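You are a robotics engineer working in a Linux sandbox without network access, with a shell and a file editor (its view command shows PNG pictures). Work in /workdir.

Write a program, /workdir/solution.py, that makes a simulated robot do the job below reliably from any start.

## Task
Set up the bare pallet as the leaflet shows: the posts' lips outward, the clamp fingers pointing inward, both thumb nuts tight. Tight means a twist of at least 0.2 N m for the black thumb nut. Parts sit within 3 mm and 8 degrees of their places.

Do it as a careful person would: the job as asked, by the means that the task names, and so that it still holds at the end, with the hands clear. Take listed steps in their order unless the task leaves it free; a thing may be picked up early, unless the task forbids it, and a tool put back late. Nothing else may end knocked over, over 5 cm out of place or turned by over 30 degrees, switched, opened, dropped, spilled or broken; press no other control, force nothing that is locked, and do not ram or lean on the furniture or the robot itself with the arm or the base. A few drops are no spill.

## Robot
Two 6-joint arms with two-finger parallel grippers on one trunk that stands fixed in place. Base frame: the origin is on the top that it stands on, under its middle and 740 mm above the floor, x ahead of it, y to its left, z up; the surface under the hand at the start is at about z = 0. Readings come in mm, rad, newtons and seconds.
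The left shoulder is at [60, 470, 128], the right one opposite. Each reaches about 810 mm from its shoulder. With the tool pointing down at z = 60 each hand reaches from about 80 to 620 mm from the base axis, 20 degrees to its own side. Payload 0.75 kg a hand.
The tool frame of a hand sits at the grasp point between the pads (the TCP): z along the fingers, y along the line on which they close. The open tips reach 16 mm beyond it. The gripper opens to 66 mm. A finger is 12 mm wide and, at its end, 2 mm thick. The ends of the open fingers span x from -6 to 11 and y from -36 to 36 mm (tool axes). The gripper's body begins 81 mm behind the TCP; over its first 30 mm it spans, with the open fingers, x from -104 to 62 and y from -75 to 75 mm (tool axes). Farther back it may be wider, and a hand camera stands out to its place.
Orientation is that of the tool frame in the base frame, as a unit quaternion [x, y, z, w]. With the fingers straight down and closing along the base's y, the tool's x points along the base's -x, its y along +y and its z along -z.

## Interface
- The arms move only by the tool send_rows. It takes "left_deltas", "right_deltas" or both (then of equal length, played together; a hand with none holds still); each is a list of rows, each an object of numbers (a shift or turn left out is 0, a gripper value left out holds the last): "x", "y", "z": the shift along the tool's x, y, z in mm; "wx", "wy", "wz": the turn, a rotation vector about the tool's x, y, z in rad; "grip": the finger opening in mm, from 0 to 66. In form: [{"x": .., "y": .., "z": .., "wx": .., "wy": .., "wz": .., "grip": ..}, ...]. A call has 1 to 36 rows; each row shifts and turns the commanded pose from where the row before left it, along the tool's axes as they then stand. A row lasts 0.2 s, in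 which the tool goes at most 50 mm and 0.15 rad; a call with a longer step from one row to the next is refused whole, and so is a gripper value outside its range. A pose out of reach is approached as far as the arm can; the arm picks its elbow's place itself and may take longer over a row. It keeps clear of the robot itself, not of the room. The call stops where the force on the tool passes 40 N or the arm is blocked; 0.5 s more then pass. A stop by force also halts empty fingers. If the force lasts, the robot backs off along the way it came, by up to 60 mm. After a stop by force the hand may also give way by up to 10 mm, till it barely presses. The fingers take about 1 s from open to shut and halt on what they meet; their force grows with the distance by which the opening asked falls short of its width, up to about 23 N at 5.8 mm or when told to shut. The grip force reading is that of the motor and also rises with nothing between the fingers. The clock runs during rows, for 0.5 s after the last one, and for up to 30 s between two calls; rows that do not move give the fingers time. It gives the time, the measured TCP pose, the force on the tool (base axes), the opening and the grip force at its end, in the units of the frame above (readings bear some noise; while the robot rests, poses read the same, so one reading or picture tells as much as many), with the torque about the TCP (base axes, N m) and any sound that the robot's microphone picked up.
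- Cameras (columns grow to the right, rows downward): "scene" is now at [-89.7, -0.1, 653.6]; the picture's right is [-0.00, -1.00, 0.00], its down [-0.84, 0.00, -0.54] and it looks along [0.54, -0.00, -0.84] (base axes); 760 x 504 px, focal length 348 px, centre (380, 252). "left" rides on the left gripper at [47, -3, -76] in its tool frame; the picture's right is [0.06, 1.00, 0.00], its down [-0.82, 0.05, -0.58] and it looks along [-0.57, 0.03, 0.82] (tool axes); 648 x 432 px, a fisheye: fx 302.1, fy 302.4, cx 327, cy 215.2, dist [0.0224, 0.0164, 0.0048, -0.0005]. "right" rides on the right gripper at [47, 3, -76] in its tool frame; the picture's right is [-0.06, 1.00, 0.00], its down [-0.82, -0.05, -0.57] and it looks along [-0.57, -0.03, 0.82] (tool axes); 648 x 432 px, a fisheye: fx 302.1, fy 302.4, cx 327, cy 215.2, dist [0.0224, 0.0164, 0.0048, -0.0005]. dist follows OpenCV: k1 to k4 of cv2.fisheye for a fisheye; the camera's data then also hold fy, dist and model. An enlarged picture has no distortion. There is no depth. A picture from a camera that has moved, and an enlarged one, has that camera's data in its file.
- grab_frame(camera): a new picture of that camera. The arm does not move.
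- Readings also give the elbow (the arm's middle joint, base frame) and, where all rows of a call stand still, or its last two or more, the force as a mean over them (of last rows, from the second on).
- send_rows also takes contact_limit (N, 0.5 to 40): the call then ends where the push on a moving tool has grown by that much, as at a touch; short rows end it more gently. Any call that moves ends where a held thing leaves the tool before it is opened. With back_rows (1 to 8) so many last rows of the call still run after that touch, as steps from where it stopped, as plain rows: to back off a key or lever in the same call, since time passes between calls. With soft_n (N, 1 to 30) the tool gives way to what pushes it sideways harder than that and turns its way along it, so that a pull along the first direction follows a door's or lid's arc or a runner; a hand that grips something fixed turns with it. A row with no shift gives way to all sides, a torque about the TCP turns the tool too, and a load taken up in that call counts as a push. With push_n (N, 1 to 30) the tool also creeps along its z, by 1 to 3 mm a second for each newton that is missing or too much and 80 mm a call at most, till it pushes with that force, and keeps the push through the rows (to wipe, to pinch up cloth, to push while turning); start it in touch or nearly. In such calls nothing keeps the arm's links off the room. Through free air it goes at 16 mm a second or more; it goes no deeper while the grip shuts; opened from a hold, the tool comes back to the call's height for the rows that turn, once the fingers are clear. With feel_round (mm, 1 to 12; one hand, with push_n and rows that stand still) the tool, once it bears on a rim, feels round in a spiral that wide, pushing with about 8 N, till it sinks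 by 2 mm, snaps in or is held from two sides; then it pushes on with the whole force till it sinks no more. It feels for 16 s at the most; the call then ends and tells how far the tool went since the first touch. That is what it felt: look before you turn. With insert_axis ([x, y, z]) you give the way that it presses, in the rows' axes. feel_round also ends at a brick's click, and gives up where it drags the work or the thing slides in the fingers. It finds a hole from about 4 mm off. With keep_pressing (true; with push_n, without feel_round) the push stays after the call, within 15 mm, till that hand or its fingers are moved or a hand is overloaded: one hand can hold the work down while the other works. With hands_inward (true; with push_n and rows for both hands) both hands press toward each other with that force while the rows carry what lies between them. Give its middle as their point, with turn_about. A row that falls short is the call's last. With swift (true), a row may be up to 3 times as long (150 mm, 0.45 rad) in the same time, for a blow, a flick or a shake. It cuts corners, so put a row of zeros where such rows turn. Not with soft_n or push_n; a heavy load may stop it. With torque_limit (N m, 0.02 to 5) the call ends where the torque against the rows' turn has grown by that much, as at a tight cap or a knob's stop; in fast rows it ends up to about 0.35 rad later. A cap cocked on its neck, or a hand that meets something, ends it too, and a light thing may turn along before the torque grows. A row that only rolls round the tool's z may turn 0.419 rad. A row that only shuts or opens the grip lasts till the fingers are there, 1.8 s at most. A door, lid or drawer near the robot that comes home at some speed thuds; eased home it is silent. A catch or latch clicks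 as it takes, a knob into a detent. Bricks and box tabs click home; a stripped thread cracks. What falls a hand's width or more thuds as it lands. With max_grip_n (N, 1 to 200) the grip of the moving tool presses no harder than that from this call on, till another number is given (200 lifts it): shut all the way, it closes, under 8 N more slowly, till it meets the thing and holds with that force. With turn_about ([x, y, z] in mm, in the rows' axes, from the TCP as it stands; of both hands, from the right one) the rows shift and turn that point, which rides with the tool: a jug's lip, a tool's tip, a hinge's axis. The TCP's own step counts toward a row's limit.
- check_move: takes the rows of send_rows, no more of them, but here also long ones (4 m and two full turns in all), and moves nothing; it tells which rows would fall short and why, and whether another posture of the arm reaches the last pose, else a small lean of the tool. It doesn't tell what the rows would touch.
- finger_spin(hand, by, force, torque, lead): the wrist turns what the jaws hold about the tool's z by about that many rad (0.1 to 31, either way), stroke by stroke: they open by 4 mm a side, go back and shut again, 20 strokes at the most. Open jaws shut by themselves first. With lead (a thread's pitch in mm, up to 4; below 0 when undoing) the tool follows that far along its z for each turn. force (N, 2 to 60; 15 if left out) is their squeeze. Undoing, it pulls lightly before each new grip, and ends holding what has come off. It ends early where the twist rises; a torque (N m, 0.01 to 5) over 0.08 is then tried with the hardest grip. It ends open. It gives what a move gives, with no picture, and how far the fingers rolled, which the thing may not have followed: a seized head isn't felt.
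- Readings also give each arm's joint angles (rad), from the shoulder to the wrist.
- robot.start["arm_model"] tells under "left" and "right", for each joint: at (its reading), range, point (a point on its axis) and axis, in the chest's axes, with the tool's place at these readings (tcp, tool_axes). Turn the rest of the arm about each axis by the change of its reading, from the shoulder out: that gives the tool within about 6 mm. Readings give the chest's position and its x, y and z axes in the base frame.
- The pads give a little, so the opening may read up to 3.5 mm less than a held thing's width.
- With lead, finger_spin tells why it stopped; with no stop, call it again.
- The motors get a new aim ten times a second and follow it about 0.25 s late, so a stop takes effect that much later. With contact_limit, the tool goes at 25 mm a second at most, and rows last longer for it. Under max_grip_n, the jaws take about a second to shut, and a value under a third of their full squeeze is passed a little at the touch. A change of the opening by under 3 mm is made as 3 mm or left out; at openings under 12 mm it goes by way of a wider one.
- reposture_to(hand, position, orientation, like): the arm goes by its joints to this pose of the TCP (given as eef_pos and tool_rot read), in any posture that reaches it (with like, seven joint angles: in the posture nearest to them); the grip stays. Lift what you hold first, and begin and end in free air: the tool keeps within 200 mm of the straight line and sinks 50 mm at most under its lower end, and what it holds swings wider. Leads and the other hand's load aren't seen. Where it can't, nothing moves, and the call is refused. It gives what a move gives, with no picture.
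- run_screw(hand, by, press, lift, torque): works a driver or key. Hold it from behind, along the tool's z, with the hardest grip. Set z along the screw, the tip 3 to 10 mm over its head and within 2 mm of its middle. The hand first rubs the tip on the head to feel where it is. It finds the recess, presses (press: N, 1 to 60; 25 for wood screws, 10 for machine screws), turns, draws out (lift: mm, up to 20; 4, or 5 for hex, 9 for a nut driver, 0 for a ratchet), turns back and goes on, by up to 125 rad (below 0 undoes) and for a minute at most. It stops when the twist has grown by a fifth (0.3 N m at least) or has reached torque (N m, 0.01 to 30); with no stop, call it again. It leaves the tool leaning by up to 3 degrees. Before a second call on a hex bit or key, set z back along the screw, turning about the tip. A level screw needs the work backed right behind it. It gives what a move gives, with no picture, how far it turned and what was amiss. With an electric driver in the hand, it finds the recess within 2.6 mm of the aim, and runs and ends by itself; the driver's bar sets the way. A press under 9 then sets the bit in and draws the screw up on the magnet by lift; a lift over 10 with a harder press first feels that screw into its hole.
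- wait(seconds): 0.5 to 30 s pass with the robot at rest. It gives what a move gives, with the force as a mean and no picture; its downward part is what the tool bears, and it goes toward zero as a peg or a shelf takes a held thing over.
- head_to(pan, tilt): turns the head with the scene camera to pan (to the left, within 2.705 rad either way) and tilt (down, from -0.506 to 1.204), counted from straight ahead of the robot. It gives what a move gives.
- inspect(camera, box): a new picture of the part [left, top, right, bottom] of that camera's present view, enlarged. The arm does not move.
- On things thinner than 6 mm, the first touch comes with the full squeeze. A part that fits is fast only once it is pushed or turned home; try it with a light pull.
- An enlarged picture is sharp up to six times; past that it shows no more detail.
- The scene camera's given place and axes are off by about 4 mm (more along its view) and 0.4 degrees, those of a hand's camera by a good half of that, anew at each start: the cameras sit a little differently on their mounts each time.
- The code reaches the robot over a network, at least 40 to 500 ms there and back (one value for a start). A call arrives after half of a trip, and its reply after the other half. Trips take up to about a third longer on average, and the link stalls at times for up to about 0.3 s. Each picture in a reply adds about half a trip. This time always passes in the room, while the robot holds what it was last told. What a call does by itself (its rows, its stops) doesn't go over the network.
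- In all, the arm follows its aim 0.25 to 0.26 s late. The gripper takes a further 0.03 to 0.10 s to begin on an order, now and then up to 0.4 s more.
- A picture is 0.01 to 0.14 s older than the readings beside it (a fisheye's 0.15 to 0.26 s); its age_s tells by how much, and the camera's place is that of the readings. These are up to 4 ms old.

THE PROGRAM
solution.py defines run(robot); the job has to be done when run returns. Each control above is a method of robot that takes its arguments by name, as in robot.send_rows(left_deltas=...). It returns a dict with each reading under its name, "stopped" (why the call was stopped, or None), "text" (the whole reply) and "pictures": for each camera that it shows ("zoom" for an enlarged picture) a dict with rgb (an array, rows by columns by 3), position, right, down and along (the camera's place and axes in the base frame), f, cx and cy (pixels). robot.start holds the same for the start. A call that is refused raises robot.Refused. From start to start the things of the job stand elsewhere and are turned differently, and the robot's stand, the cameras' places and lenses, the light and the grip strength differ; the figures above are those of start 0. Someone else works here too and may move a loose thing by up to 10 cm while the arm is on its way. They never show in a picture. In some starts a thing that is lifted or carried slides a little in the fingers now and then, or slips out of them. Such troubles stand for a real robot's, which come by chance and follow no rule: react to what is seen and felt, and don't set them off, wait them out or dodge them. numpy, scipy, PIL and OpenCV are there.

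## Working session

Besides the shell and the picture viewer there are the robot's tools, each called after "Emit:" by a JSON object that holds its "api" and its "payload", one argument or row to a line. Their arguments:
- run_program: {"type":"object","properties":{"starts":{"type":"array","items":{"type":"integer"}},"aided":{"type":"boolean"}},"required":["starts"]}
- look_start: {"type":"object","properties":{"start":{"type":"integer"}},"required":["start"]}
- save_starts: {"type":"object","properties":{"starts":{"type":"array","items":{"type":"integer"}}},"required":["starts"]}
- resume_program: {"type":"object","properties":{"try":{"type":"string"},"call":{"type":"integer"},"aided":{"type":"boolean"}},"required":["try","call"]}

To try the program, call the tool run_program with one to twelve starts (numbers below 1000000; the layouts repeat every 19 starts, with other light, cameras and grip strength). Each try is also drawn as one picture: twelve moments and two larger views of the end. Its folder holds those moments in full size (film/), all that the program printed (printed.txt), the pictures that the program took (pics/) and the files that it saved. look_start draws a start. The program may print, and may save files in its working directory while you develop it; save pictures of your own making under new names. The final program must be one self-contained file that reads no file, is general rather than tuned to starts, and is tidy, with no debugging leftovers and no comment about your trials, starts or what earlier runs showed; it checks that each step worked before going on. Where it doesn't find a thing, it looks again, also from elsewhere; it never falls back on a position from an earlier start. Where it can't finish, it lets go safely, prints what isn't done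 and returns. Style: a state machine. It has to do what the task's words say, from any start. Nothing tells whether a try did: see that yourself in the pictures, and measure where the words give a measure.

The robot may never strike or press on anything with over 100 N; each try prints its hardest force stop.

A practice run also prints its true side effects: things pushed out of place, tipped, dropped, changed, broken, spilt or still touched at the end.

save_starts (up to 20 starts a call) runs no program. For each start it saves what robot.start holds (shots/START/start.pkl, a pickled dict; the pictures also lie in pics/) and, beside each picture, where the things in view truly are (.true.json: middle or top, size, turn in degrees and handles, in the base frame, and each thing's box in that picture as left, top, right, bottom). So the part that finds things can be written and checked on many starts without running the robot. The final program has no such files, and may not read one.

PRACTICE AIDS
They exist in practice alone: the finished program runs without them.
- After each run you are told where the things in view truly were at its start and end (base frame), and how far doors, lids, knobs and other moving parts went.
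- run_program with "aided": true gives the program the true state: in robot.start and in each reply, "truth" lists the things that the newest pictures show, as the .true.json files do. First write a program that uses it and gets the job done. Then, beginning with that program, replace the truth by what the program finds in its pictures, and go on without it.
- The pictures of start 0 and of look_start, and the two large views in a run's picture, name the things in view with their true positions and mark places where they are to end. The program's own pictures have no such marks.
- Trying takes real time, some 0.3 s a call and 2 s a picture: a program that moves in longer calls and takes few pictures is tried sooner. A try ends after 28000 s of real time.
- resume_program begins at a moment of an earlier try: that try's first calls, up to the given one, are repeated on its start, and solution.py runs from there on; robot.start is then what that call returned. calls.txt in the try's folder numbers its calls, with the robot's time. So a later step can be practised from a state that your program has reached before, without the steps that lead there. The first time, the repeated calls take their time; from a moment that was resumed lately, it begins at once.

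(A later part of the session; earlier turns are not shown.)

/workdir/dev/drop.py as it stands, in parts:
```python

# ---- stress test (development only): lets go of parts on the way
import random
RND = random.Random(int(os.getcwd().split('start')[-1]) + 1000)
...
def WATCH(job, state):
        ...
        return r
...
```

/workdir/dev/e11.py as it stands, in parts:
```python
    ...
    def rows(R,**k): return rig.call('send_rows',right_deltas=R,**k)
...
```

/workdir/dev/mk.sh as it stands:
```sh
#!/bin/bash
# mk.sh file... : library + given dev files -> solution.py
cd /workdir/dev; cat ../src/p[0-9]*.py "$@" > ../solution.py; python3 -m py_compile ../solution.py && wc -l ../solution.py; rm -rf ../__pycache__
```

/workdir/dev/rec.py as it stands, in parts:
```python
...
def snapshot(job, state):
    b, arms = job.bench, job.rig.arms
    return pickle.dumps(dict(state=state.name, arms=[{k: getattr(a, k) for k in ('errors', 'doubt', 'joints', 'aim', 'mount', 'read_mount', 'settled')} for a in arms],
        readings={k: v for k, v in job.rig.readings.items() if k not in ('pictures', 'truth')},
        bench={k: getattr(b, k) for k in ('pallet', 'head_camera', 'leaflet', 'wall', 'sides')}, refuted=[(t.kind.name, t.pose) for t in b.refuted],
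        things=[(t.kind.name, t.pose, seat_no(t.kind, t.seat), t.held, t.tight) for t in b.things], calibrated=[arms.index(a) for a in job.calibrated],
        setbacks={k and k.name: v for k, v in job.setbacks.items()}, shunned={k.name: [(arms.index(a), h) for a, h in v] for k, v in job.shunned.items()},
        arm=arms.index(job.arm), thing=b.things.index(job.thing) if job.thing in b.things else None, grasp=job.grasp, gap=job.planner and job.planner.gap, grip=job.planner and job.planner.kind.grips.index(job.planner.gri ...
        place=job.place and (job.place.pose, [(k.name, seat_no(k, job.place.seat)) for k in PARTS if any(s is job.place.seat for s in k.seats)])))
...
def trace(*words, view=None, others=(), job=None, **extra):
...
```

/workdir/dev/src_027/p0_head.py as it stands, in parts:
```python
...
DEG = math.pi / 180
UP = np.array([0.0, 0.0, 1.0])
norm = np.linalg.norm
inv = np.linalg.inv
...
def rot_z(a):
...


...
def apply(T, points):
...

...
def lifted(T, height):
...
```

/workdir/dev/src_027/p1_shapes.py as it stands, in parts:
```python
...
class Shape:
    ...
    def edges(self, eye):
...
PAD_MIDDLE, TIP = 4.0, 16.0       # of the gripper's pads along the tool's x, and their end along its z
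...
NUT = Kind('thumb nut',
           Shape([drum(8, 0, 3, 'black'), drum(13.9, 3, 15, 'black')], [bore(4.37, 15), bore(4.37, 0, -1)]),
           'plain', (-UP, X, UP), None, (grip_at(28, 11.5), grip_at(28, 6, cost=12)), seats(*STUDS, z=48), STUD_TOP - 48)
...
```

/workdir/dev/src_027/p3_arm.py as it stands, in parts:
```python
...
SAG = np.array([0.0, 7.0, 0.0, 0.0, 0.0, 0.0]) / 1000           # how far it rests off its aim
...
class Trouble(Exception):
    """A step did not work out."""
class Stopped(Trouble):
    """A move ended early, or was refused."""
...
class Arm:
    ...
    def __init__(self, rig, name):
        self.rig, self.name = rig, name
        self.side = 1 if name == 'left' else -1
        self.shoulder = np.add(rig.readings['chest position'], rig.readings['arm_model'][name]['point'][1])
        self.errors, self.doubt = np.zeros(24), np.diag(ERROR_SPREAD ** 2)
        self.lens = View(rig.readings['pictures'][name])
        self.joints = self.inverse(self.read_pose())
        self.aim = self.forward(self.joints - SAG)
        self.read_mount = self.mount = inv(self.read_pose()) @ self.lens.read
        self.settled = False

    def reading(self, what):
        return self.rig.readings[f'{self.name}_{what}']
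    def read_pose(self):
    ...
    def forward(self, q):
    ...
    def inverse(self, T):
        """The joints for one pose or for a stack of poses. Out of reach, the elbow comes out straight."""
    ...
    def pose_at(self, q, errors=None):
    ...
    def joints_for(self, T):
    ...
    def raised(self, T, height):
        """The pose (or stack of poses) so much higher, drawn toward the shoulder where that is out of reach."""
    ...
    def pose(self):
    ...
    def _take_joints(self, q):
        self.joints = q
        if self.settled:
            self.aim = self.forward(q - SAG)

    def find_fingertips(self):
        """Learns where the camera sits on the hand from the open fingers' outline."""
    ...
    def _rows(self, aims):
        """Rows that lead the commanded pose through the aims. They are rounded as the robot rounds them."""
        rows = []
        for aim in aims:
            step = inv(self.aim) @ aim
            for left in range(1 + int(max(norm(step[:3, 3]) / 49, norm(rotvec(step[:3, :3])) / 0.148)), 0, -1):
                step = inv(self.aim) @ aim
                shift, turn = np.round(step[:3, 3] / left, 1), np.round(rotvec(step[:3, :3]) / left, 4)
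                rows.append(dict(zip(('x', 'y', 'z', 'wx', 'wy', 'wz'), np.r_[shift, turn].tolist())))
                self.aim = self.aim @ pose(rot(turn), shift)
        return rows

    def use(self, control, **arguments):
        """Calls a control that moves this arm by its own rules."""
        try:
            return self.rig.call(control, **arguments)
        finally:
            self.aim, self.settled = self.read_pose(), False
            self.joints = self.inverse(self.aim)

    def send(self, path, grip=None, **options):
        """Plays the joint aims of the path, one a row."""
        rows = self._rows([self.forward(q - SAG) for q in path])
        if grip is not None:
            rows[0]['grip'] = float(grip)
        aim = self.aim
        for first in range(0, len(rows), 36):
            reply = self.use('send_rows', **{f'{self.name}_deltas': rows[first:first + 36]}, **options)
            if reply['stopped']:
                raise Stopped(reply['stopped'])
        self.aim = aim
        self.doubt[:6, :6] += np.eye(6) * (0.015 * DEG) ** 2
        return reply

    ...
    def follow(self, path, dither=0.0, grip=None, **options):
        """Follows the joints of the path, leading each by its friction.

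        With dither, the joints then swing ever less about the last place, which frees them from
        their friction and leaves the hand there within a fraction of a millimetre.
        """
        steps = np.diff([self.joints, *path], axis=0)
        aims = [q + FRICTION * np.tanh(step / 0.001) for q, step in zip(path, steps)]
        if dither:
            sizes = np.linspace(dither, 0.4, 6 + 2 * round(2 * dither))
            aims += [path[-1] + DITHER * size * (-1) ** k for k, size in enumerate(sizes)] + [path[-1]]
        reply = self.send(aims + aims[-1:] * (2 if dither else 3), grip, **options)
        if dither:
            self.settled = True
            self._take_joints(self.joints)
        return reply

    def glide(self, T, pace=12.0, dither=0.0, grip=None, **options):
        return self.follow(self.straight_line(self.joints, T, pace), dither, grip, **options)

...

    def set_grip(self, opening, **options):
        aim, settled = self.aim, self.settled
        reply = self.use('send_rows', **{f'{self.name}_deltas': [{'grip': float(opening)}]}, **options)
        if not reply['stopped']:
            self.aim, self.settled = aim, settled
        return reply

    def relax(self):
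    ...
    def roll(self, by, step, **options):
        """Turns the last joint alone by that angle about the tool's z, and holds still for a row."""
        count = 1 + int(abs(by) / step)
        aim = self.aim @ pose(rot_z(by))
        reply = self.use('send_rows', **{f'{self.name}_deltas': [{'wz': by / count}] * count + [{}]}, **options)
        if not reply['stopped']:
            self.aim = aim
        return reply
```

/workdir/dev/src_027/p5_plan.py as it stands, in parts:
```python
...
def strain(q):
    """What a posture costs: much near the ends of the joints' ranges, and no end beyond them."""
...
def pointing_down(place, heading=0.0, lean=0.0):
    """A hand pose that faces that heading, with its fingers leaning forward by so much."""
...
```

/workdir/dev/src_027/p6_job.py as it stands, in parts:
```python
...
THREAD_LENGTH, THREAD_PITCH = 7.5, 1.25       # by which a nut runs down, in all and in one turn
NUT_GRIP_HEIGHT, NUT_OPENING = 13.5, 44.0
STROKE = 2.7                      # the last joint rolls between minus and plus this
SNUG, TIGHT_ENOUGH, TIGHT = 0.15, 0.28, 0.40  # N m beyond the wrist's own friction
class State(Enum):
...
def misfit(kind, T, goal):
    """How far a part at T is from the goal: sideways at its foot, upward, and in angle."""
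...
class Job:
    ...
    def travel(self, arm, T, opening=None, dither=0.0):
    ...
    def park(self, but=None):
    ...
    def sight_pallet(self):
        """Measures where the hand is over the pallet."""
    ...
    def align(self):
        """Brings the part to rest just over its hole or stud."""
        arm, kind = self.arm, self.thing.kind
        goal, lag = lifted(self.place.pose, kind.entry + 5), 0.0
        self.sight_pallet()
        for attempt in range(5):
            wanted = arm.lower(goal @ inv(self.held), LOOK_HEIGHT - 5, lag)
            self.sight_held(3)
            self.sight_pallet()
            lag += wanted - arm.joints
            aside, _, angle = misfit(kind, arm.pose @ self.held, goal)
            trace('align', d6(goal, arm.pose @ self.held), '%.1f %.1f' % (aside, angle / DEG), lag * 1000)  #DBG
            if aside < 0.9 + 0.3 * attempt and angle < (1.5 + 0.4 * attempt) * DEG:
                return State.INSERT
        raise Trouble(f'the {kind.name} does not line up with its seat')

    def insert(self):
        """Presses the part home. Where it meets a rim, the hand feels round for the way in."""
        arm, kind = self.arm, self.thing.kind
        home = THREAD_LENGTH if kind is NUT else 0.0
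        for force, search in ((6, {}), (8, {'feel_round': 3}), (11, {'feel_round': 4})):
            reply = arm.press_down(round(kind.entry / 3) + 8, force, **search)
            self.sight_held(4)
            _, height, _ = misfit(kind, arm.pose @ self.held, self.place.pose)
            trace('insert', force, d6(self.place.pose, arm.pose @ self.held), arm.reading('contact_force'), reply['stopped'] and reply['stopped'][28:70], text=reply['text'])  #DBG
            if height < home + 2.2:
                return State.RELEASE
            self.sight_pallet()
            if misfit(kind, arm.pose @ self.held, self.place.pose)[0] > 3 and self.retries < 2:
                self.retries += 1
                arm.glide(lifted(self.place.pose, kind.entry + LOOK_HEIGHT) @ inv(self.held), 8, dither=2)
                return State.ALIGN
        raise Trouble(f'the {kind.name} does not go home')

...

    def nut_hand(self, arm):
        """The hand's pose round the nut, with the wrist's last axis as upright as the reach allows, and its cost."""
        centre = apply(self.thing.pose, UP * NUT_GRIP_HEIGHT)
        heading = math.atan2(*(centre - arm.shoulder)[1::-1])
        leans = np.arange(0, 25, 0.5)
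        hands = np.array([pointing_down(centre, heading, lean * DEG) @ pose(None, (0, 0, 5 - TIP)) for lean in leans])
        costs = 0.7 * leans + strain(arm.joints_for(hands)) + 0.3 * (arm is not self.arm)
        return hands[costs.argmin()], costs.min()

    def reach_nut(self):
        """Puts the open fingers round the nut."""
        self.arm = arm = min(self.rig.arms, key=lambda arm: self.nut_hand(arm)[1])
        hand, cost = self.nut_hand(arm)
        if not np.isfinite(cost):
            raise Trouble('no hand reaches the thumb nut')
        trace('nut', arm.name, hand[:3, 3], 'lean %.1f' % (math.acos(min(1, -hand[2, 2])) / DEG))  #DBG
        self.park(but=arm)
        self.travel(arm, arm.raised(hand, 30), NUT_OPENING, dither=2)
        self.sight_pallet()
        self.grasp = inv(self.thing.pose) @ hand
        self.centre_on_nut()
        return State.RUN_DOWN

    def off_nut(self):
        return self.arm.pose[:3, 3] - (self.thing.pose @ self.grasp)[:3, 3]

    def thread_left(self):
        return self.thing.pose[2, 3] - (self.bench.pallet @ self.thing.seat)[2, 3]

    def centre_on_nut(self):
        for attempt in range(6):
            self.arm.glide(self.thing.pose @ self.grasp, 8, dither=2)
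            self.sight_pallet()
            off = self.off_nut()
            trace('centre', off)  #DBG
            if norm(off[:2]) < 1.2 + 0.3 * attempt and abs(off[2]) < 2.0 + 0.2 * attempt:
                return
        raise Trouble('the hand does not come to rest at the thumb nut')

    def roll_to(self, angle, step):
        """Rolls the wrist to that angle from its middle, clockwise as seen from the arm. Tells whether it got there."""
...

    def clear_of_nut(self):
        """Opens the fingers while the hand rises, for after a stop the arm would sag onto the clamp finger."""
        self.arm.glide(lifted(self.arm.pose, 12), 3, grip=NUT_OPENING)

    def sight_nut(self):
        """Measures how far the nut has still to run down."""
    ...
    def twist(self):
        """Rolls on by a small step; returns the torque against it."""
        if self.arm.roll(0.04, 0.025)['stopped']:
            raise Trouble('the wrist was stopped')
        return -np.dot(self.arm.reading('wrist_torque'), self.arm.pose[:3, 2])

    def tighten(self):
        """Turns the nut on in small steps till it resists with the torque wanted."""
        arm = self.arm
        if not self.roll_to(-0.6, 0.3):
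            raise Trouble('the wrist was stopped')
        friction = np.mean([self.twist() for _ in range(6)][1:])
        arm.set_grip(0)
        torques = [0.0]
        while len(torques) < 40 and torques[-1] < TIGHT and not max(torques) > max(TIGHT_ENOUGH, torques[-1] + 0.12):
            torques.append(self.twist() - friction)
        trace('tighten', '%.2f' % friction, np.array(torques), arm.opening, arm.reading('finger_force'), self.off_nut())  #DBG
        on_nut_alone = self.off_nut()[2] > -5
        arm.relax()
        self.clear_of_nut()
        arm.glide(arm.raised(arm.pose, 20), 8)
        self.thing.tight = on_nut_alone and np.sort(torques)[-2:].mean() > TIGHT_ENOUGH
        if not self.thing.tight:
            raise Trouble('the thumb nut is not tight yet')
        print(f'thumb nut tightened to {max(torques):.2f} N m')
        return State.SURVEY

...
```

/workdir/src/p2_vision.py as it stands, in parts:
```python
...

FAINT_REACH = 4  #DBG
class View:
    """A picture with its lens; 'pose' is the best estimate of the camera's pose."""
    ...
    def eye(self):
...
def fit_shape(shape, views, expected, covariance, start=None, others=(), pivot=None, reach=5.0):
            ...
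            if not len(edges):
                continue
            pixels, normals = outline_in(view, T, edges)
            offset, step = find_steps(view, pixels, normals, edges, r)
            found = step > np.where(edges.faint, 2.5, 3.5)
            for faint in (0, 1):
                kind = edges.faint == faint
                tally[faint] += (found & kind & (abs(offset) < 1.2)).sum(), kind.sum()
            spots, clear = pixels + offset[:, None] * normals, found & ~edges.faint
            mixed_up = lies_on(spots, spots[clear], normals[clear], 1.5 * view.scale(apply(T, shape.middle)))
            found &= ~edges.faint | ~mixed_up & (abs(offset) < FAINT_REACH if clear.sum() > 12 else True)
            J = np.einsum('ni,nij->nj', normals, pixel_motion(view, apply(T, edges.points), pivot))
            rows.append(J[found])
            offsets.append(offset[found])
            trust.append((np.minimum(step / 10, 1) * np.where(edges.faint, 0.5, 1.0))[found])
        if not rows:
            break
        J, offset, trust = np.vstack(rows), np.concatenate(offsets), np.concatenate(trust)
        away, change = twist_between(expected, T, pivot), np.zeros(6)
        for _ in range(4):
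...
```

```bash
cd /workdir/src; python3 - <<'EOF'
def sub(f,a,b,n=1):
    s=open(f).read(); assert s.count(a)>=1,(f,a); open(f,'w').write(s.replace(a,b,n))
sub('p2_vision.py','FAINT_REACH = 4  #DBG\n','')
sub('p2_vision.py','''            found &= ~edges.faint | ~mixed_up & (abs(offset) < FAINT_REACH if clear.sum() > 12 else True)
''','''            found &= ~edges.faint | ~mixed_up & (abs(offset) < (4 if clear.sum() > 12 else np.inf))
''')
sub('p2_vision.py','''            spots, clear = pixels + offset[:, None] * normals, found & ~edges.faint
''','''            spots, clear = pixels + offset[:, None] * normals, found & ~edges.faint       # faint edges stray to these
''')
f='p3_arm.py'
sub(f,'''        self.settled = False

''','''        self.settled = False      # whether it rests free of friction,
        self.rest, self.rests = self.joints, 0      # the joints at which it should, and how often in a row it has

''')
sub(f,'''            self.aim = self.forward(q - SAG)

    def find''','''            self.aim = self.forward(self.rest + (q - self.rest) / self.rests - SAG)

    def find''')
sub(f,'''            self.aim, self.settled = self.read_pose(), False
            self.joints = self.inverse(self.aim)
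''','''            self.aim, self.settled, self.rests = self.read_pose(), False, 0
            self.joints = self.inverse(self.aim)

    def play(self, rows, aim, **options):
        """Plays rows that bring the commanded pose to the aim. Tells why they were stopped, if they were."""
        rests = self.rests
        stopped = self.use('send_rows', **{f'{self.name}_deltas': rows}, **options)['stopped']
        if not stopped:
            self.aim, self.rests = aim, rests
        return stopped
''')
sub(f,'''        aim = self.aim
        for first in range(0, len(rows), 36):
            reply = self.use('send_rows', **{f'{self.name}_deltas': rows[first:first + 36]}, **options)
            if reply['stopped']:
                raise Stopped(reply['stopped'])
        self.aim = aim
        self.doubt[:6, :6] += np.eye(6) * (0.015 * DEG) ** 2
        return reply
''','''        for first in range(0, len(rows), 36):
            stopped = self.play(rows[first:first + 36], self.aim, **options)
            if stopped:
                raise Stopped(stopped)
        self.doubt[:6, :6] += np.eye(6) * (0.015 * DEG) ** 2
''')
sub(f,'''        reply = self.send(aims + aims[-1:] * (2 if dither else 3), grip, **options)
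        if dither:
            self.settled = True
            self._take_joints(self.joints)
        return reply

    def glide(self, T, pace=12.0, dither=0.0, grip=None, **options):
        return self.follow(''','''        self.send(aims + aims[-1:] * (2 if dither else 3), grip, **options)
        if dither:
            self.rests = min(self.rests + 1, 3) if abs(path[-1] - self.rest)[:5].max() < 0.08 else 1
            self.rest, self.settled = path[-1], True
            self._take_joints(self.joints)

    def glide(self, T, pace=12.0, dither=0.0, grip=None, **options):
        self.follow(''')
sub(f,'''    def set_grip(self, opening, **options):
        aim, settled = self.aim, self.settled
        reply = self.use('send_rows', **{f'{self.name}_deltas': [{'grip': float(opening)}]}, **options)
        if not reply['stopped']:
            self.aim, self.settled = aim, settled
        return reply
''','''    def set_grip(self, opening):
        self.play([{'grip': float(opening)}], self.aim)
''')
sub(f,'''        """Turns the last joint alone by that angle about the tool's z, and holds still for a row."""
        count = 1 + int(abs(by) / step)
        aim = self.aim @ pose(rot_z(by))
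        reply = self.use('send_rows', **{f'{self.name}_deltas': [{'wz': by / count}] * count + [{}]}, **options)
        if not reply['stopped']:
            self.aim = aim
        return reply
''','''        """Turns the last joint alone by that angle about the tool's z. Tells whether it got there."""
        count = 1 + int(abs(by) / step)
        return not self.play([{'wz': by / count}] * count + [{}], self.aim @ pose(rot_z(by)), **options)
''')
f='p6_job.py'
sub(f,"            lag += wanted - arm.joints\n","            lag += (wanted - arm.joints) / min(attempt + 1, 2)\n")
sub(f,'''            if misfit(kind, arm.pose @ self.held, self.place.pose)[0] > 3 and self.retries < 2:
''','''            aside = misfit(kind, arm.pose @ self.held, self.place.pose)[0]
            if aside > (3 if height > kind.entry - 4 else 9) and self.retries < 2:
''')
s=open(f).read()
a=s.index("    def nut_hand(self, arm):"); b=s.index("    def clear_of_nut(self):")
s=s[:a]+'''    def nut_hand(self, arm):
        """The hand's pose round the nut, with the wrist's last axis as upright as the reach allows, and its cost."""
        tips = apply(self.thing.pose, UP * NUT_GRIP_HEIGHT)
        heading = math.atan2(*(tips - arm.shoulder)[1::-1])
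        leans = np.arange(0, 25, 0.5)
        hands = np.array([pointing_down(tips, heading, lean * DEG) @ pose(None, (0, 0, 5 - TIP)) for lean in leans])
        costs = 0.7 * leans + strain(arm.joints_for(hands)) + 0.3 * (arm is not self.arm)
        return hands[costs.argmin()], costs.min()

    def reach_nut(self):
        """Puts the open fingers round the nut."""
        self.arm = arm = min(self.rig.arms, key=lambda arm: self.nut_hand(arm)[1])
        hand, cost = self.nut_hand(arm)
        if not np.isfinite(cost):
            raise Trouble('no hand reaches the thumb nut')
        trace('nut', arm.name, hand[:3, 3], 'lean %.1f' % (math.acos(min(1, -hand[2, 2])) / DEG))  #DBG
        self.park(but=arm)
        self.travel(arm, arm.raised(hand, 30), NUT_OPENING, dither=2)
        self.sight_pallet()
        self.grasp = inv(self.thing.pose) @ hand
        self.centre_on_nut()
        return State.RUN_DOWN

    def thread_left(self):
        return self.thing.pose[2, 3] - (self.bench.pallet @ self.thing.seat)[2, 3]

    def off_nut(self):
        return self.arm.pose[:3, 3] - (self.thing.pose @ self.grasp)[:3, 3]

    def is_round_nut(self, sideways, above, below):
        """Whether the hand is within so many mm of its place. It may be lower while the nut is still high."""
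        off = self.off_nut()
        trace('centre', off, '%.2f' % self.arm.joints[5])  #DBG
        return norm(off[:2]) < sideways and -below - self.thread_left() < off[2] < above

    def centre_on_nut(self):
        """Brings the open fingers to their place round the nut, without rolling the wrist."""
        arm = self.arm
        for attempt in range(7):
            q = arm.joints_for(lifted(self.thing.pose @ self.grasp, -self.thread_left() / 2))
            arm.glide(arm.pose_at(np.r_[q[:5], arm.joints[5]]), 8, dither=2)
            self.sight_pallet()
            if self.is_round_nut(1.4 + 0.2 * attempt, 1.5 + 0.2 * attempt, 2.0 + 0.2 * attempt):
                return
        raise Trouble('the hand does not come to rest at the thumb nut')

    def grip_nut(self):
        if not self.is_round_nut(2.4, 3.0, 4.0):
            self.centre_on_nut()
        self.arm.set_grip(0)
        if abs(self.arm.opening - NUT.grips[0].width) > 5:
            raise Trouble('the fingers did not close on the thumb nut')

    def roll_to(self, angle, step):
        """Rolls the wrist to that angle from its middle, clockwise as seen from the arm. Tells whether it got there."""
        return self.arm.roll(angle + self.arm.side * self.arm.joints[5], step, torque_limit=SNUG)

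    def run_down(self):
        """Spins the nut down its stud, stroke by stroke, till it meets the clamp finger."""
        arm, thing = self.arm, self.thing
        for _ in range(14):
            free = self.roll_to(-STROKE, 0.4)
            if free:
                self.grip_nut()
                free = self.roll_to(STROKE, 0.3)
                thing.pose = lifted(thing.pose, -min(THREAD_PITCH * STROKE / math.pi, self.thread_left()))
            trace('stroke', self.off_nut(), '%.2f' % arm.joints[5], arm.reading('wrist_torque'), arm.reading('contact_force'), arm.opening, free)  #DBG
            if free:
                arm.set_grip(NUT_OPENING)
                if not self.is_round_nut(4.0, np.inf, 2.0):
                    self.centre_on_nut()
            else:
                self.clear_of_nut()
                self.roll_to(-0.6, 0.4)
                self.centre_on_nut()
                if self.sight_nut() < 1.5:
                    return State.TIGHTEN
        raise Trouble('the thumb nut does not run down')

'''+s[b:]
open(f,'w').write(s)
sub(f,"        if self.arm.roll(0.04, 0.025)['stopped']:","        if not self.arm.roll(0.04, 0.025):")
sub(f,'''        if not self.roll_to(-0.6, 0.3):
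            raise Trouble('the wrist was stopped')
        friction = np.mean([self.twist() for _ in range(6)][1:])
        arm.set_grip(0)
''','''        friction = np.mean([self.twist() for _ in range(6)][1:])
        self.grip_nut()
''')
sub(f,"NUT_GRIP_HEIGHT, NUT_OPENING = 13.5, 44.0","NUT_GRIP_HEIGHT, NUT_OPENING = 13.0, 44.0")
sub(f,'''        tips = apply(self.thing.pose, UP * NUT_GRIP_HEIGHT)
        heading = math.atan2(*(tips - arm.shoulder)[1::-1])''','''        centre = apply(self.thing.pose, UP * NUT_GRIP_HEIGHT)
        heading = math.atan2(*(centre - arm.shoulder)[1::-1])''')
sub(f,"pointing_down(tips, heading","pointing_down(centre, heading")
EOF
grep -n "reply" p6_job.py p3_arm.py; sed -i "s/'mount', 'read_mount', 'settled')/'mount', 'read_mount', 'settled', 'rest', 'rests')/" ../dev/rec.py; grep -n "def send" -A14 p3_arm.py
```

```text
p6_job.py:384:            reply = arm.press_down(round(kind.entry / 3) + 8, force, **search)
p6_job.py:387:            trace('insert', force, d6(self.place.pose, arm.pose @ self.held), arm.reading('contact_force'), reply['stopped'] and reply['stopped'][28:70], text=reply['text'])  #DBG
p3_arm.py:44:            reply = getattr(self.robot, control)(**arguments)
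p3_arm.py:47:        self.readings.update(reply)
p3_arm.py:48:        return reply
236:    def send(self, path, grip=None, **options):
237-        """Plays the joint aims of the path, one a row."""
238-        rows = self._rows([self.forward(q - SAG) for q in path])
239-        if grip is not None:
240-            rows[0]['grip'] = float(grip)
241-        for first in range(0, len(rows), 36):
242-            stopped = self.play(rows[first:first + 36], self.aim, **options)
243-            if stopped:
244-                raise Stopped(stopped)
245-        self.doubt[:6, :6] += np.eye(6) * (0.015 * DEG) ** 2
246-
247-    def joint_line(self, a, b, pace):
248-        """Joints from a to b, easing in and out, at up to 'pace' mm a row."""
249-        probes = [self.forward(a + (b - a) * k / 4) for k in range(5)]
250-        length = max(max(norm(B[:3, 3] - A[:3, 3]) / pace, norm(rotvec(A[:3, :3].T @ B[:3, :3])) / 0.14)
```

```bash
cd /workdir/runs; for d in 027_start*; do grep -A3 "APPROACH.*thumb nut" $d/trace.txt | grep -E "sight [0-9.]+ [0-9.]+ " | cut -c1-70; done; grep -h -A25 TROUBLE 027_start70/trace.txt | head -40 | grep -E "plan|TROUBLE|sight|place|down" | cut -c1-120; cd ../dev; ./mk.sh rec.py drop.py
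```

```text
570 1157 sight 0.52 0.30 [ 0.2  0.3  0.8  0.4  0.1 -0.3]
680 1391 sight 0.67 0.35 [-1.5  1.   0.4 -0.1  0.6 -2.3]
583 1392 sight 0.66 0.39 [-0.5 -0.   1.6 -0.6  0.1 -0.9]
695 1660 sight 0.71 0.38 [-0.6 -0.5  0.3 -0.2  0.4 -1.3]
553 992 sight 0.67 0.36 [-0.8 -0.7  1.4 -0.5  0.9  0.1]
667 1209 sight 0.66 0.38 [ 0.1  1.   0.4 -0.1 -0.5  0.7]
496 1057 sight 0.62 0.34 [ 0.6  0.5  1.3 -0.4  0.1 -0. ]
638 1364 sight 0.67 0.36 [ 2.3  0.7  0.4 -0.2 -0.8 -1.8]
511 1243 sight 0.63 0.30 [-0.8  0.9  1.7  0.1  0.4  0. ]
621 1488 sight 0.61 0.34 [-1.   0.3  1.1  0.2  0.5  0.5]
588 1061 sight 0.70 0.40 [-0.1 -0.1  1.2  0.3  0.3  0.5]
698 1258 sight 0.67 0.39 [0.4 1.4 0.1 0.4 0.2 0.1]
376 645 TROUBLE stopped in row 5 (left hand): the held thing left the tool; the commanded pose is now the measured one
396 653 plan spacer sleeve [ 233.2 -149.5    9.9] up 0.01 right cost 17.8 tilt 35 11 ((0, 0, 22),) 0.0
399 723 sight 0.82 [-0.4  0.3  0.9  0.5 -0.   0.2]
401 729 sight 0.85 [ 0.   0.5 -0.3  0.1  0.   0. ]
404 733 sight 0.80 [-1.   0.1 -0.1 -0.2  0.7  0.2]
404 733 place [180. -60.   0.] False tilt 56 [ 1.56  0.83  1.23 -0.56  1.82  2.47]
407 744 sight 0.85 [-0.1 -0.  -0.   0.1 -0.6 -0.1]
410 750 sight 0.83 [-0.  -0.   0.  -0.   0.1  0. ]
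410 750 down [-0.9  1.5  0.3  0.2 -0.1  0.2] [0.4, 0.1, 4.2]
420 760 plan spacer sleeve [179.1 -58.5   0. ] up 1.00 left cost 0.9 tilt 15 11 ((0, 0, 22),) 0.0
720 1321 TROUBLE the hand does not come to rest at the thumb nut
2203 ../solution.py
```

Emit:
{"api": "run_program", "payload": {
  "starts": [62,64,66,67,68,89],
  "aided": true
}}

```text
start 62: the program ran to its end; ended at 694 s after 358 calls; force stops 0; side effects: pallet pin1 on the floor; picture: runs/028_start62/film.png
truly, at the start (base frame, mm): tall corner post middle [300.0, 455.0, 37.0], turned 10.0 degrees; tall corner post middle [365.0, 230.0, 37.0], turned 90.0 degrees; short corner post middle [516.0, 38.0, 28.0], turned -171.0 degrees; short corner post middle [597.0, 286.0, 28.0], turned -171.0 degrees; rest pad middle [261.0, 130.0, 21.0], turned -138.0 degrees; locating pin middle [231.0, 347.0, 38.0], turned -84.0 degrees; rest pad middle [521.0, 174.0, 21.0], turned 4.0 degrees; locating pin middle [238.0, 285.0, 38.0], turned -84.0 degrees; spacer sleeve middle [393.0, -252.0, 18.0], turned 33.0 degrees; clamp finger middle [158.0, 48.0, 6.0], turned -52.0 degrees; spacer sleeve middle [450.0, -233.0, 18.0], turned 140.0 degrees; clamp finger middle [320.0, -249.0, 6.0], turned 136.0 degrees; black thumb nut middle [184.0, -354.0, 8.0], turned 150.0 degrees; black thumb nut middle [455.0, -325.0, 8.0], turned -146.0 degrees; bare pallet middle [390.0, 10.0, 47.0], turned -90.0 degrees; pin block middle [203.0, 313.0, 11.0], turned -84.0 degrees
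truly, at the end (base frame, mm): tall corner post middle [300.0, 455.0, 37.0], turned 10.0 degrees; tall corner post middle [365.0, 230.0, 37.0], turned 90.0 degrees; short corner post middle [516.0, 38.0, 28.0], turned -171.0 degrees; short corner post middle [597.0, 286.0, 28.0], turned -171.0 degrees; rest pad middle [390.0, -15.0, 37.0], turned -37.0 degrees; locating pin middle [332.0, 110.0, 48.0], turned -167.0 degrees; rest pad middle [390.0, 105.0, 37.0], turned -70.0 degrees; locating pin middle [-50.0, 379.0, -732.0], turned -31.0 degrees; spacer sleeve middle [393.0, -252.0, 18.0], turned 33.0 degrees; clamp finger middle [158.0, 48.0, 6.0], turned -52.0 degrees; spacer sleeve middle [450.0, -233.0, 18.0], turned 140.0 degrees; clamp finger middle [320.0, -249.0, 6.0], turned 136.0 degrees; black thumb nut middle [184.0, -354.0, 8.0], turned 150.0 degrees; black thumb nut middle [455.0, -325.0, 8.0], turned -146.0 degrees; pin block middle [203.0, 313.0, 11.0], turned -84.0 degrees; post block middle [455.0, 305.0, 11.0], turned -90.0 degrees
carry: the held thing left the tool
carry: the held thing left the tool
carry: the held thing left the tool
search: a locating pin is nowhere to be seen
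search: a locating pin is nowhere to be seen
search: a locating pin is nowhere to be seen
search: a locating pin is nowhere to be seen
Not done: locating pin, tall post, short post, spacer sleeve, clamp finger, thumb nut
real 510 cpu 78 mem 639

start 64: the program ran to its end; ended at 2156 s after 1045 calls; force stops 0; side effects: none; picture: runs/028_start64/film.png
truly, at the start (base frame, mm): tall corner post middle [478.0, 202.0, 37.0], turned 160.0 degrees; tall corner post middle [220.0, 107.0, 37.0], turned 180.0 degrees; short corner post middle [258.0, 447.0, 28.0], turned 136.0 degrees; short corner post middle [498.0, 272.0, 28.0], turned -46.0 degrees; rest pad middle [244.0, 505.0, 21.0], turned 13.0 degrees; locating pin middle [281.0, 369.0, 38.0], turned -89.0 degrees; rest pad middle [179.0, 218.0, 21.0], turned -60.0 degrees; locating pin middle [282.0, 307.0, 38.0], turned -89.0 degrees; spacer sleeve middle [126.0, -100.0, 18.0], turned 107.0 degrees; clamp finger middle [341.0, -178.0, 6.0], turned 4.0 degrees; spacer sleeve middle [156.0, -189.0, 18.0], turned 132.0 degrees; clamp finger middle [220.0, -238.0, 6.0], turned -6.0 degrees; black thumb nut middle [449.0, -216.0, 8.0], turned 73.0 degrees; black thumb nut middle [478.0, -22.0, 8.0], turned -33.0 degrees; bare pallet middle [340.0, 60.0, 47.0], turned -90.0 degrees; pin block middle [250.0, 337.0, 11.0], turned -89.0 degrees
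truly, at the end (base frame, mm): tall corner post middle [392.0, 220.0, 53.0], turned -90.0 degrees; tall corner post middle [288.0, 220.0, 53.0], turned -90.0 degrees; short corner post middle [392.0, -15.0, 44.0], turned 90.0 degrees; short corner post middle [288.0, -15.0, 44.0], turned 90.0 degrees; rest pad middle [340.0, 155.0, 37.0], turned 103.0 degrees; locating pin middle [398.0, 40.0, 48.0], turned -47.0 degrees; rest pad middle [340.0, 35.0, 37.0], turned -168.0 degrees; locating pin middle [282.0, 160.0, 48.0], turned -100.0 degrees; spacer sleeve middle [400.0, 95.0, 50.0], turned 166.0 degrees; clamp finger middle [393.0, 95.0, 74.0], turned -90.0 degrees; clamp finger middle [288.0, 94.0, 74.0], turned 90.0 degrees; black thumb nut middle [280.0, 95.0, 87.0], turned 84.0 degrees; black thumb nut middle [400.0, 95.0, 87.0], turned 12.0 degrees; post block middle [405.0, 355.0, 11.0], turned -90.0 degrees; pin block middle [250.0, 337.0, 11.0], turned -89.0 degrees; bare pallet middle [340.0, 60.0, 47.0], turned -90.0 degrees
carry: the held thing left the tool
carry: the held thing left the tool
carry: the held thing left the tool
carry: the held thing left the tool
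carry: the held thing left the tool
set_down: stopped in row 7 (right hand): the held thing left the tool; the commanded pose is now the measured one
carry: the held thing left the tool
carry: the held thing left the tool
carry: the held thing left the tool
grip: stopped in row 6 (right hand): the held thing left the tool; the commanded pose is now the measured one
carry: the held thing left the tool
grip: stopped in row 9 (right hand): the held thing left the tool; the commanded pose is now the measured one
carry: the held thing left the tool
thumb nut tightened to 0.42 N m
thumb nut tightened to 0.44 N m
The pallet is set up.
real 1981 cpu 186 mem 377

start 66: the program ran to its end; ended at 2704 s after 1254 calls; force stops 0; side effects: none; picture: runs/028_start66/film.png
truly, at the start (base frame, mm): tall corner post middle [538.0, 157.0, 37.0], turned 162.0 degrees; tall corner post middle [257.0, 64.0, 37.0], turned -148.0 degrees; short corner post middle [359.0, 403.0, 28.0], turned 40.0 degrees; short corner post middle [537.0, 39.0, 28.0], turned -117.0 degrees; rest pad middle [267.0, 133.0, 21.0], turned 159.0 degrees; locating pin middle [244.0, 334.0, 38.0], turned -88.0 degrees; rest pad middle [333.0, 325.0, 21.0], turned 90.0 degrees; locating pin middle [246.0, 272.0, 38.0], turned -88.0 degrees; spacer sleeve middle [220.0, -158.0, 18.0], turned -93.0 degrees; clamp finger middle [622.0, -377.0, 6.0], turned 105.0 degrees; spacer sleeve middle [270.0, -264.0, 18.0], turned 61.0 degrees; clamp finger middle [225.0, -89.0, 6.0], turned -128.0 degrees; black thumb nut middle [400.0, -280.0, 8.0], turned 69.0 degrees; black thumb nut middle [207.0, -344.0, 8.0], turned -115.0 degrees; bare pallet middle [390.0, 10.0, 47.0], turned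 -90.0 degrees; pin block middle [214.0, 302.0, 11.0], turned -88.0 degrees
truly, at the end (base frame, mm): tall corner post middle [442.0, 170.0, 53.0], turned -90.0 degrees; tall corner post middle [338.0, 170.0, 53.0], turned -90.0 degrees; short corner post middle [338.0, -65.0, 44.0], turned 90.0 degrees; short corner post middle [442.0, -65.0, 44.0], turned 90.0 degrees; rest pad middle [390.0, -15.0, 37.0], turned 100.0 degrees; locating pin middle [448.0, -9.0, 48.0], turned -162.0 degrees; rest pad middle [390.0, 105.0, 37.0], turned 58.0 degrees; locating pin middle [332.0, 110.0, 48.0], turned -95.0 degrees; spacer sleeve middle [330.0, 46.0, 50.0], turned -93.0 degrees; clamp finger middle [511.0, -10.0, 11.0], turned 143.0 degrees; spacer sleeve middle [450.0, 45.0, 50.0], turned -165.0 degrees; clamp finger middle [338.0, 46.0, 74.0], turned 90.0 degrees; black thumb nut middle [400.0, -280.0, 8.0], turned 69.0 degrees; black thumb nut middle [207.0, -344.0, 8.0], turned -115.0 degrees; pin block middle [214.0, 303.0, 11.0], turned -88.0 degrees; post block middle [455.0, 305.0, 11.0], turned -90.0 degrees
carry: the held thing left the tool
carry: the held thing left the tool
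carry: the held thing left the tool
carry: the held thing left the tool
carry: the held thing left the tool
carry: the held thing left the tool
approach: the spacer sleeve is not where it was seen
approach: the spacer sleeve is not where it was seen
grip: stopped in row 10 (right hand): the held thing left the tool; the commanded pose is now the measured one
carry: the held thing left the tool
approach: the clamp finger is not where it was seen
Not done: clamp finger, thumb nut
real 1997 cpu 254 mem 589

start 67: the program ran to its end; ended at 1584 s after 580 calls; force stops 0; side effects: none; picture: runs/028_start67/film.png
truly, at the start (base frame, mm): tall corner post middle [689.0, 291.0, 37.0], turned 113.0 degrees; tall corner post middle [426.0, 443.0, 37.0], turned 65.0 degrees; short corner post middle [155.0, 360.0, 28.0], turned 42.0 degrees; short corner post middle [525.0, 10.0, 28.0], turned -40.0 degrees; rest pad middle [212.0, -25.0, 21.0], turned -77.0 degrees; locating pin middle [332.0, 328.0, 38.0], turned -79.0 degrees; rest pad middle [250.0, 112.0, 21.0], turned 45.0 degrees; locating pin middle [343.0, 267.0, 38.0], turned -79.0 degrees; spacer sleeve middle [407.0, -217.0, 18.0], turned 157.0 degrees; clamp finger middle [535.0, -286.0, 6.0], turned 115.0 degrees; spacer sleeve middle [422.0, -308.0, 18.0], turned 52.0 degrees; clamp finger middle [134.0, -335.0, 6.0], turned 14.0 degrees; black thumb nut middle [529.0, -195.0, 8.0], turned 151.0 degrees; black thumb nut middle [206.0, -81.0, 8.0], turned 138.0 degrees; pin block middle [307.0, 292.0, 11.0], turned -79.0 degrees; post block middle [455.0, 305.0, 11.0], turned -90.0 degrees
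truly, at the end (base frame, mm): tall corner post middle [442.0, 170.0, 53.0], turned -90.0 degrees; tall corner post middle [338.0, 170.0, 53.0], turned -90.0 degrees; short corner post middle [338.0, -65.0, 44.0], turned 90.0 degrees; short corner post middle [209.0, -163.0, 19.0], turned 47.0 degrees; rest pad middle [390.0, -15.0, 37.0], turned -154.0 degrees; locating pin middle [332.0, 110.0, 48.0], turned -106.0 degrees; rest pad middle [390.0, 105.0, 37.0], turned -13.0 degrees; locating pin middle [448.0, -10.0, 48.0], turned -91.0 degrees; spacer sleeve middle [407.0, -217.0, 18.0], turned 157.0 degrees; clamp finger middle [535.0, -286.0, 6.0], turned 115.0 degrees; spacer sleeve middle [422.0, -308.0, 18.0], turned 52.0 degrees; clamp finger middle [134.0, -335.0, 6.0], turned 14.0 degrees; black thumb nut middle [529.0, -195.0, 8.0], turned 151.0 degrees; black thumb nut middle [206.0, -81.0, 8.0], turned 138.0 degrees; pin block middle [306.0, 292.0, 11.0], turned -79.0 degrees; post block middle [455.0, 305.0, 11.0], turned -90.0 degrees
carry: the held thing left the tool
carry: the held thing left the tool
carry: the held thing left the tool
carry: the held thing left the tool
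search: a short post is nowhere to be seen
approach: the short post is not where it was seen
search: a short post is nowhere to be seen
approach: the short post is not where it was seen
search: a short post is nowhere to be seen
Not done: short post, spacer sleeve, clamp finger, thumb nut
real 1500 cpu 496 mem 610

start 68: the program ran to its end; ended at 2377 s after 1019 calls; force stops 1, the hardest at 45 N; side effects: none; picture: runs/028_start68/film.png
truly, at the start (base frame, mm): tall corner post middle [421.0, 113.0, 37.0], turned 29.0 degrees; tall corner post middle [492.0, 213.0, 37.0], turned -130.0 degrees; short corner post middle [2.0, 184.0, 28.0], turned -155.0 degrees; short corner post middle [327.0, 308.0, 28.0], turned -8.0 degrees; rest pad middle [120.0, 122.0, 21.0], turned 55.0 degrees; locating pin middle [251.0, 277.0, 38.0], turned -96.0 degrees; rest pad middle [153.0, -93.0, 21.0], turned 148.0 degrees; locating pin middle [244.0, 215.0, 38.0], turned -96.0 degrees; spacer sleeve middle [191.0, -401.0, 18.0], turned -83.0 degrees; clamp finger middle [71.0, -177.0, 6.0], turned -106.0 degrees; spacer sleeve middle [230.0, -469.0, 18.0], turned -145.0 degrees; clamp finger middle [528.0, -389.0, 6.0], turned 104.0 degrees; black thumb nut middle [444.0, -190.0, 8.0], turned 80.0 degrees; black thumb nut middle [470.0, -462.0, 8.0], turned 97.0 degrees; bare pallet middle [290.0, -90.0, 47.0], turned -90.0 degrees; post block middle [355.0, 205.0, 11.0], turned -90.0 degrees
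truly, at the end (base frame, mm): tall corner post middle [342.0, 70.0, 53.0], turned -90.0 degrees; tall corner post middle [238.0, 70.0, 53.0], turned -90.0 degrees; short corner post middle [238.0, -165.0, 44.0], turned 90.0 degrees; short corner post middle [342.0, -165.0, 44.0], turned 90.0 degrees; rest pad middle [290.0, 5.0, 37.0], turned -123.0 degrees; locating pin middle [232.0, 10.0, 48.0], turned -124.0 degrees; rest pad middle [290.0, -115.0, 37.0], turned 147.0 degrees; locating pin middle [348.0, -110.0, 48.0], turned -1.0 degrees; spacer sleeve middle [230.0, -54.0, 50.0], turned -74.0 degrees; clamp finger middle [71.0, -177.0, 6.0], turned -106.0 degrees; spacer sleeve middle [349.0, -439.0, 10.0], turned -76.0 degrees; clamp finger middle [529.0, -464.0, 6.0], turned 89.0 degrees; black thumb nut middle [444.0, -190.0, 8.0], turned 80.0 degrees; black thumb nut middle [470.0, -462.0, 8.0], turned 97.0 degrees; pin block middle [217.0, 249.0, 11.0], turned -96.0 degrees; post block middle [355.0, 205.0, 11.0], turned -90.0 degrees
carry: the held thing left the tool
carry: the held thing left the tool
set_down: the rest pad does not reach the bench
carry: stopped in row 26 (left hand): the force on the tool passed its limit at 45 N (the readings are from after the stop); the commanded pose is now the measured one
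carry: the held thing left the tool
carry: the held thing left the tool
grip: stopped in row 10 (right hand): the held thing left the tool; the commanded pose is now the measured one
carry: the held thing left the tool
carry: the held thing left the tool
carry: the left hand did not get where it was sent
carry: the left hand did not get where it was sent
carry: the left hand did not get where it was sent
carry: the left hand did not get where it was sent
carry: the left hand did not get where it was sent
carry: the left hand did not get where it was sent
approach: the left hand did not get where it was sent
carry: the held thing left the tool
approach: the hand does not come to rest at the part
approach: the spacer sleeve is not where it was seen
approach: the spacer sleeve is not where it was seen
approach: the spacer sleeve is not where it was seen
approach: the spacer sleeve is not where it was seen
shove: no hand can get at the spacer sleeve
shove: no hand can get at the spacer sleeve
approach: the spacer sleeve is not where it was seen
shove: no hand can get at the spacer sleeve
shove: no hand can get at the spacer sleeve
approach: the spacer sleeve is not where it was seen
shove: no hand can get at the spacer sleeve
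shove: no hand can get at the spacer sleeve
shove: no hand can get at the spacer sleeve
shove: no hand can get at the spacer sleeve
shove: no hand can get at the spacer sleeve
Not done: spacer sleeve, clamp finger, thumb nut
real 2556 cpu 998 mem 593

start 89: the program ran to its end; ended at 3056 s after 1067 calls; force stops 0; side effects: none; picture: runs/028_start89/film.png
truly, at the start (base frame, mm): tall corner post middle [477.0, 405.0, 37.0], turned 39.0 degrees; tall corner post middle [561.0, 357.0, 37.0], turned 163.0 degrees; short corner post middle [52.0, 177.0, 28.0], turned -1.0 degrees; short corner post middle [608.0, 256.0, 28.0], turned 40.0 degrees; rest pad middle [264.0, 136.0, 21.0], turned 178.0 degrees; locating pin middle [331.0, 336.0, 38.0], turned -90.0 degrees; rest pad middle [204.0, 368.0, 21.0], turned -133.0 degrees; locating pin middle [331.0, 274.0, 38.0], turned -90.0 degrees; spacer sleeve middle [163.0, 141.0, 18.0], turned -18.0 degrees; clamp finger middle [419.0, -432.0, 6.0], turned 80.0 degrees; spacer sleeve middle [231.0, -198.0, 18.0], turned 82.0 degrees; clamp finger middle [423.0, -264.0, 6.0], turned -34.0 degrees; black thumb nut middle [522.0, -152.0, 8.0], turned -172.0 degrees; black thumb nut middle [154.0, -332.0, 8.0], turned -153.0 degrees; bare pallet middle [390.0, 10.0, 47.0], turned -90.0 degrees; pin block middle [300.0, 305.0, 11.0], turned -90.0 degrees
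truly, at the end (base frame, mm): tall corner post middle [338.0, 170.0, 53.0], turned -90.0 degrees; tall corner post middle [443.0, 170.0, 53.0], turned -90.0 degrees; short corner post middle [442.0, -65.0, 44.0], turned 90.0 degrees; short corner post middle [338.0, -65.0, 44.0], turned 90.0 degrees; rest pad middle [390.0, 105.0, 37.0], turned 48.0 degrees; locating pin middle [448.0, -10.0, 48.0], turned -149.0 degrees; rest pad middle [390.0, -15.0, 37.0], turned 154.0 degrees; locating pin middle [332.0, 110.0, 48.0], turned -24.0 degrees; spacer sleeve middle [450.0, 44.0, 50.0], turned -76.0 degrees; clamp finger middle [338.0, 46.0, 74.0], turned 91.0 degrees; clamp finger middle [443.0, 44.0, 74.0], turned -91.0 degrees; black thumb nut middle [330.0, 45.0, 87.0], turned -165.0 degrees; black thumb nut middle [450.0, 45.0, 87.0], turned 87.0 degrees; pin block middle [300.0, 305.0, 11.0], turned -90.0 degrees; post block middle [455.0, 305.0, 11.0], turned -90.0 degrees
carry: the held thing left the tool
align: the rest pad does not line up with its seat
carry: the held thing left the tool
shove: no hand can get at the rest pad
shove: no hand can get at the rest pad
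shove: no hand can get at the rest pad
approach: the rest pad is not where it was seen
shove: no hand can get at the rest pad
shove: no hand can get at the rest pad
carry: the held thing left the tool
carry: the held thing left the tool
carry: the held thing left the tool
carry: stopped in row 15 (left hand): the held thing left the tool; the commanded pose is now the measured one
carry: stopped in row 22 (left hand): the held thing left the tool; the commanded pose is now the measured one
carry: the held thing left the tool
carry: the held thing left the tool
thumb nut tightened to 0.42 N m
thumb nut tightened to 0.36 N m
The pallet is set up.
real 3678 cpu 1474 mem 572
```

```bash
cd /workdir; ls; ls src dev | head -120; wc -l src/*; cat dev/mk.sh; ls runs | tail -20
```

```text
dev
pics
runs
shots
solution.py
src
start0
v
dev:
C0.pkl
a1.pkl
a1.py
a2.py
a3.py
a4.py
a5.py
a6.py
a7.pkl
a7.py
a8.py
a9.py
b1.py
b2.py
b3.py
c1.py
c2.py
c3.py
c4.py
c5.py
c6.py
c7.py
drop.py
e1.py
e10.py
e11.py
e12.py
e13.py
e2.py
e3.py
e4.py
e5.py
e6.py
e7.py
e8.py
e9.py
f1.py
f2.py
f3.py
f4.py
f5.py
f6.py
f7.py
g1.py
g2.py
g3.py
g4.py
h1.py
h2.py
h3.py
h4.py
h5.py
h6.py
h7.py
h8.py
h9.py
i1.py
i2.py
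i3.py
i4.py
i5.py
i6.py
i7.py
i8.py
i9.py
j1.py
j2.py
j3.py
lib.py
mk.sh
mon.sh
mv.py
off.py
rec.py
src_026
src_027
u.py
x1.py
x_base.py
xv.py
y_base.py

src:
p0_head.py
p1_shapes.py
p2_vision.py
p3_arm.py
p4_survey.py
p5_plan.py
p6_job.py
   100 src/p0_head.py
   292 src/p1_shapes.py
   254 src/p2_vision.py
   311 src/p3_arm.py
   269 src/p4_survey.py
   285 src/p5_plan.py
   586 src/p6_job.py
  2097 total
#!/bin/bash
# mk.sh file... : library + given dev files -> solution.py
cd /workdir/dev; cat ../src/p[0-9]*.py "$@" > ../solution.py; python3 -m py_compile ../solution.py && wc -l ../solution.py; rm -rf ../__pycache__
025_start49
025_start50
026_start39
026_start41
026_start51
026_start52
026_start54
026_start55
027_start60
027_start61
027_start70
027_start71
027_start73
027_start74
028_start62
028_start64
028_start66
028_start67
028_start68
028_start89
```

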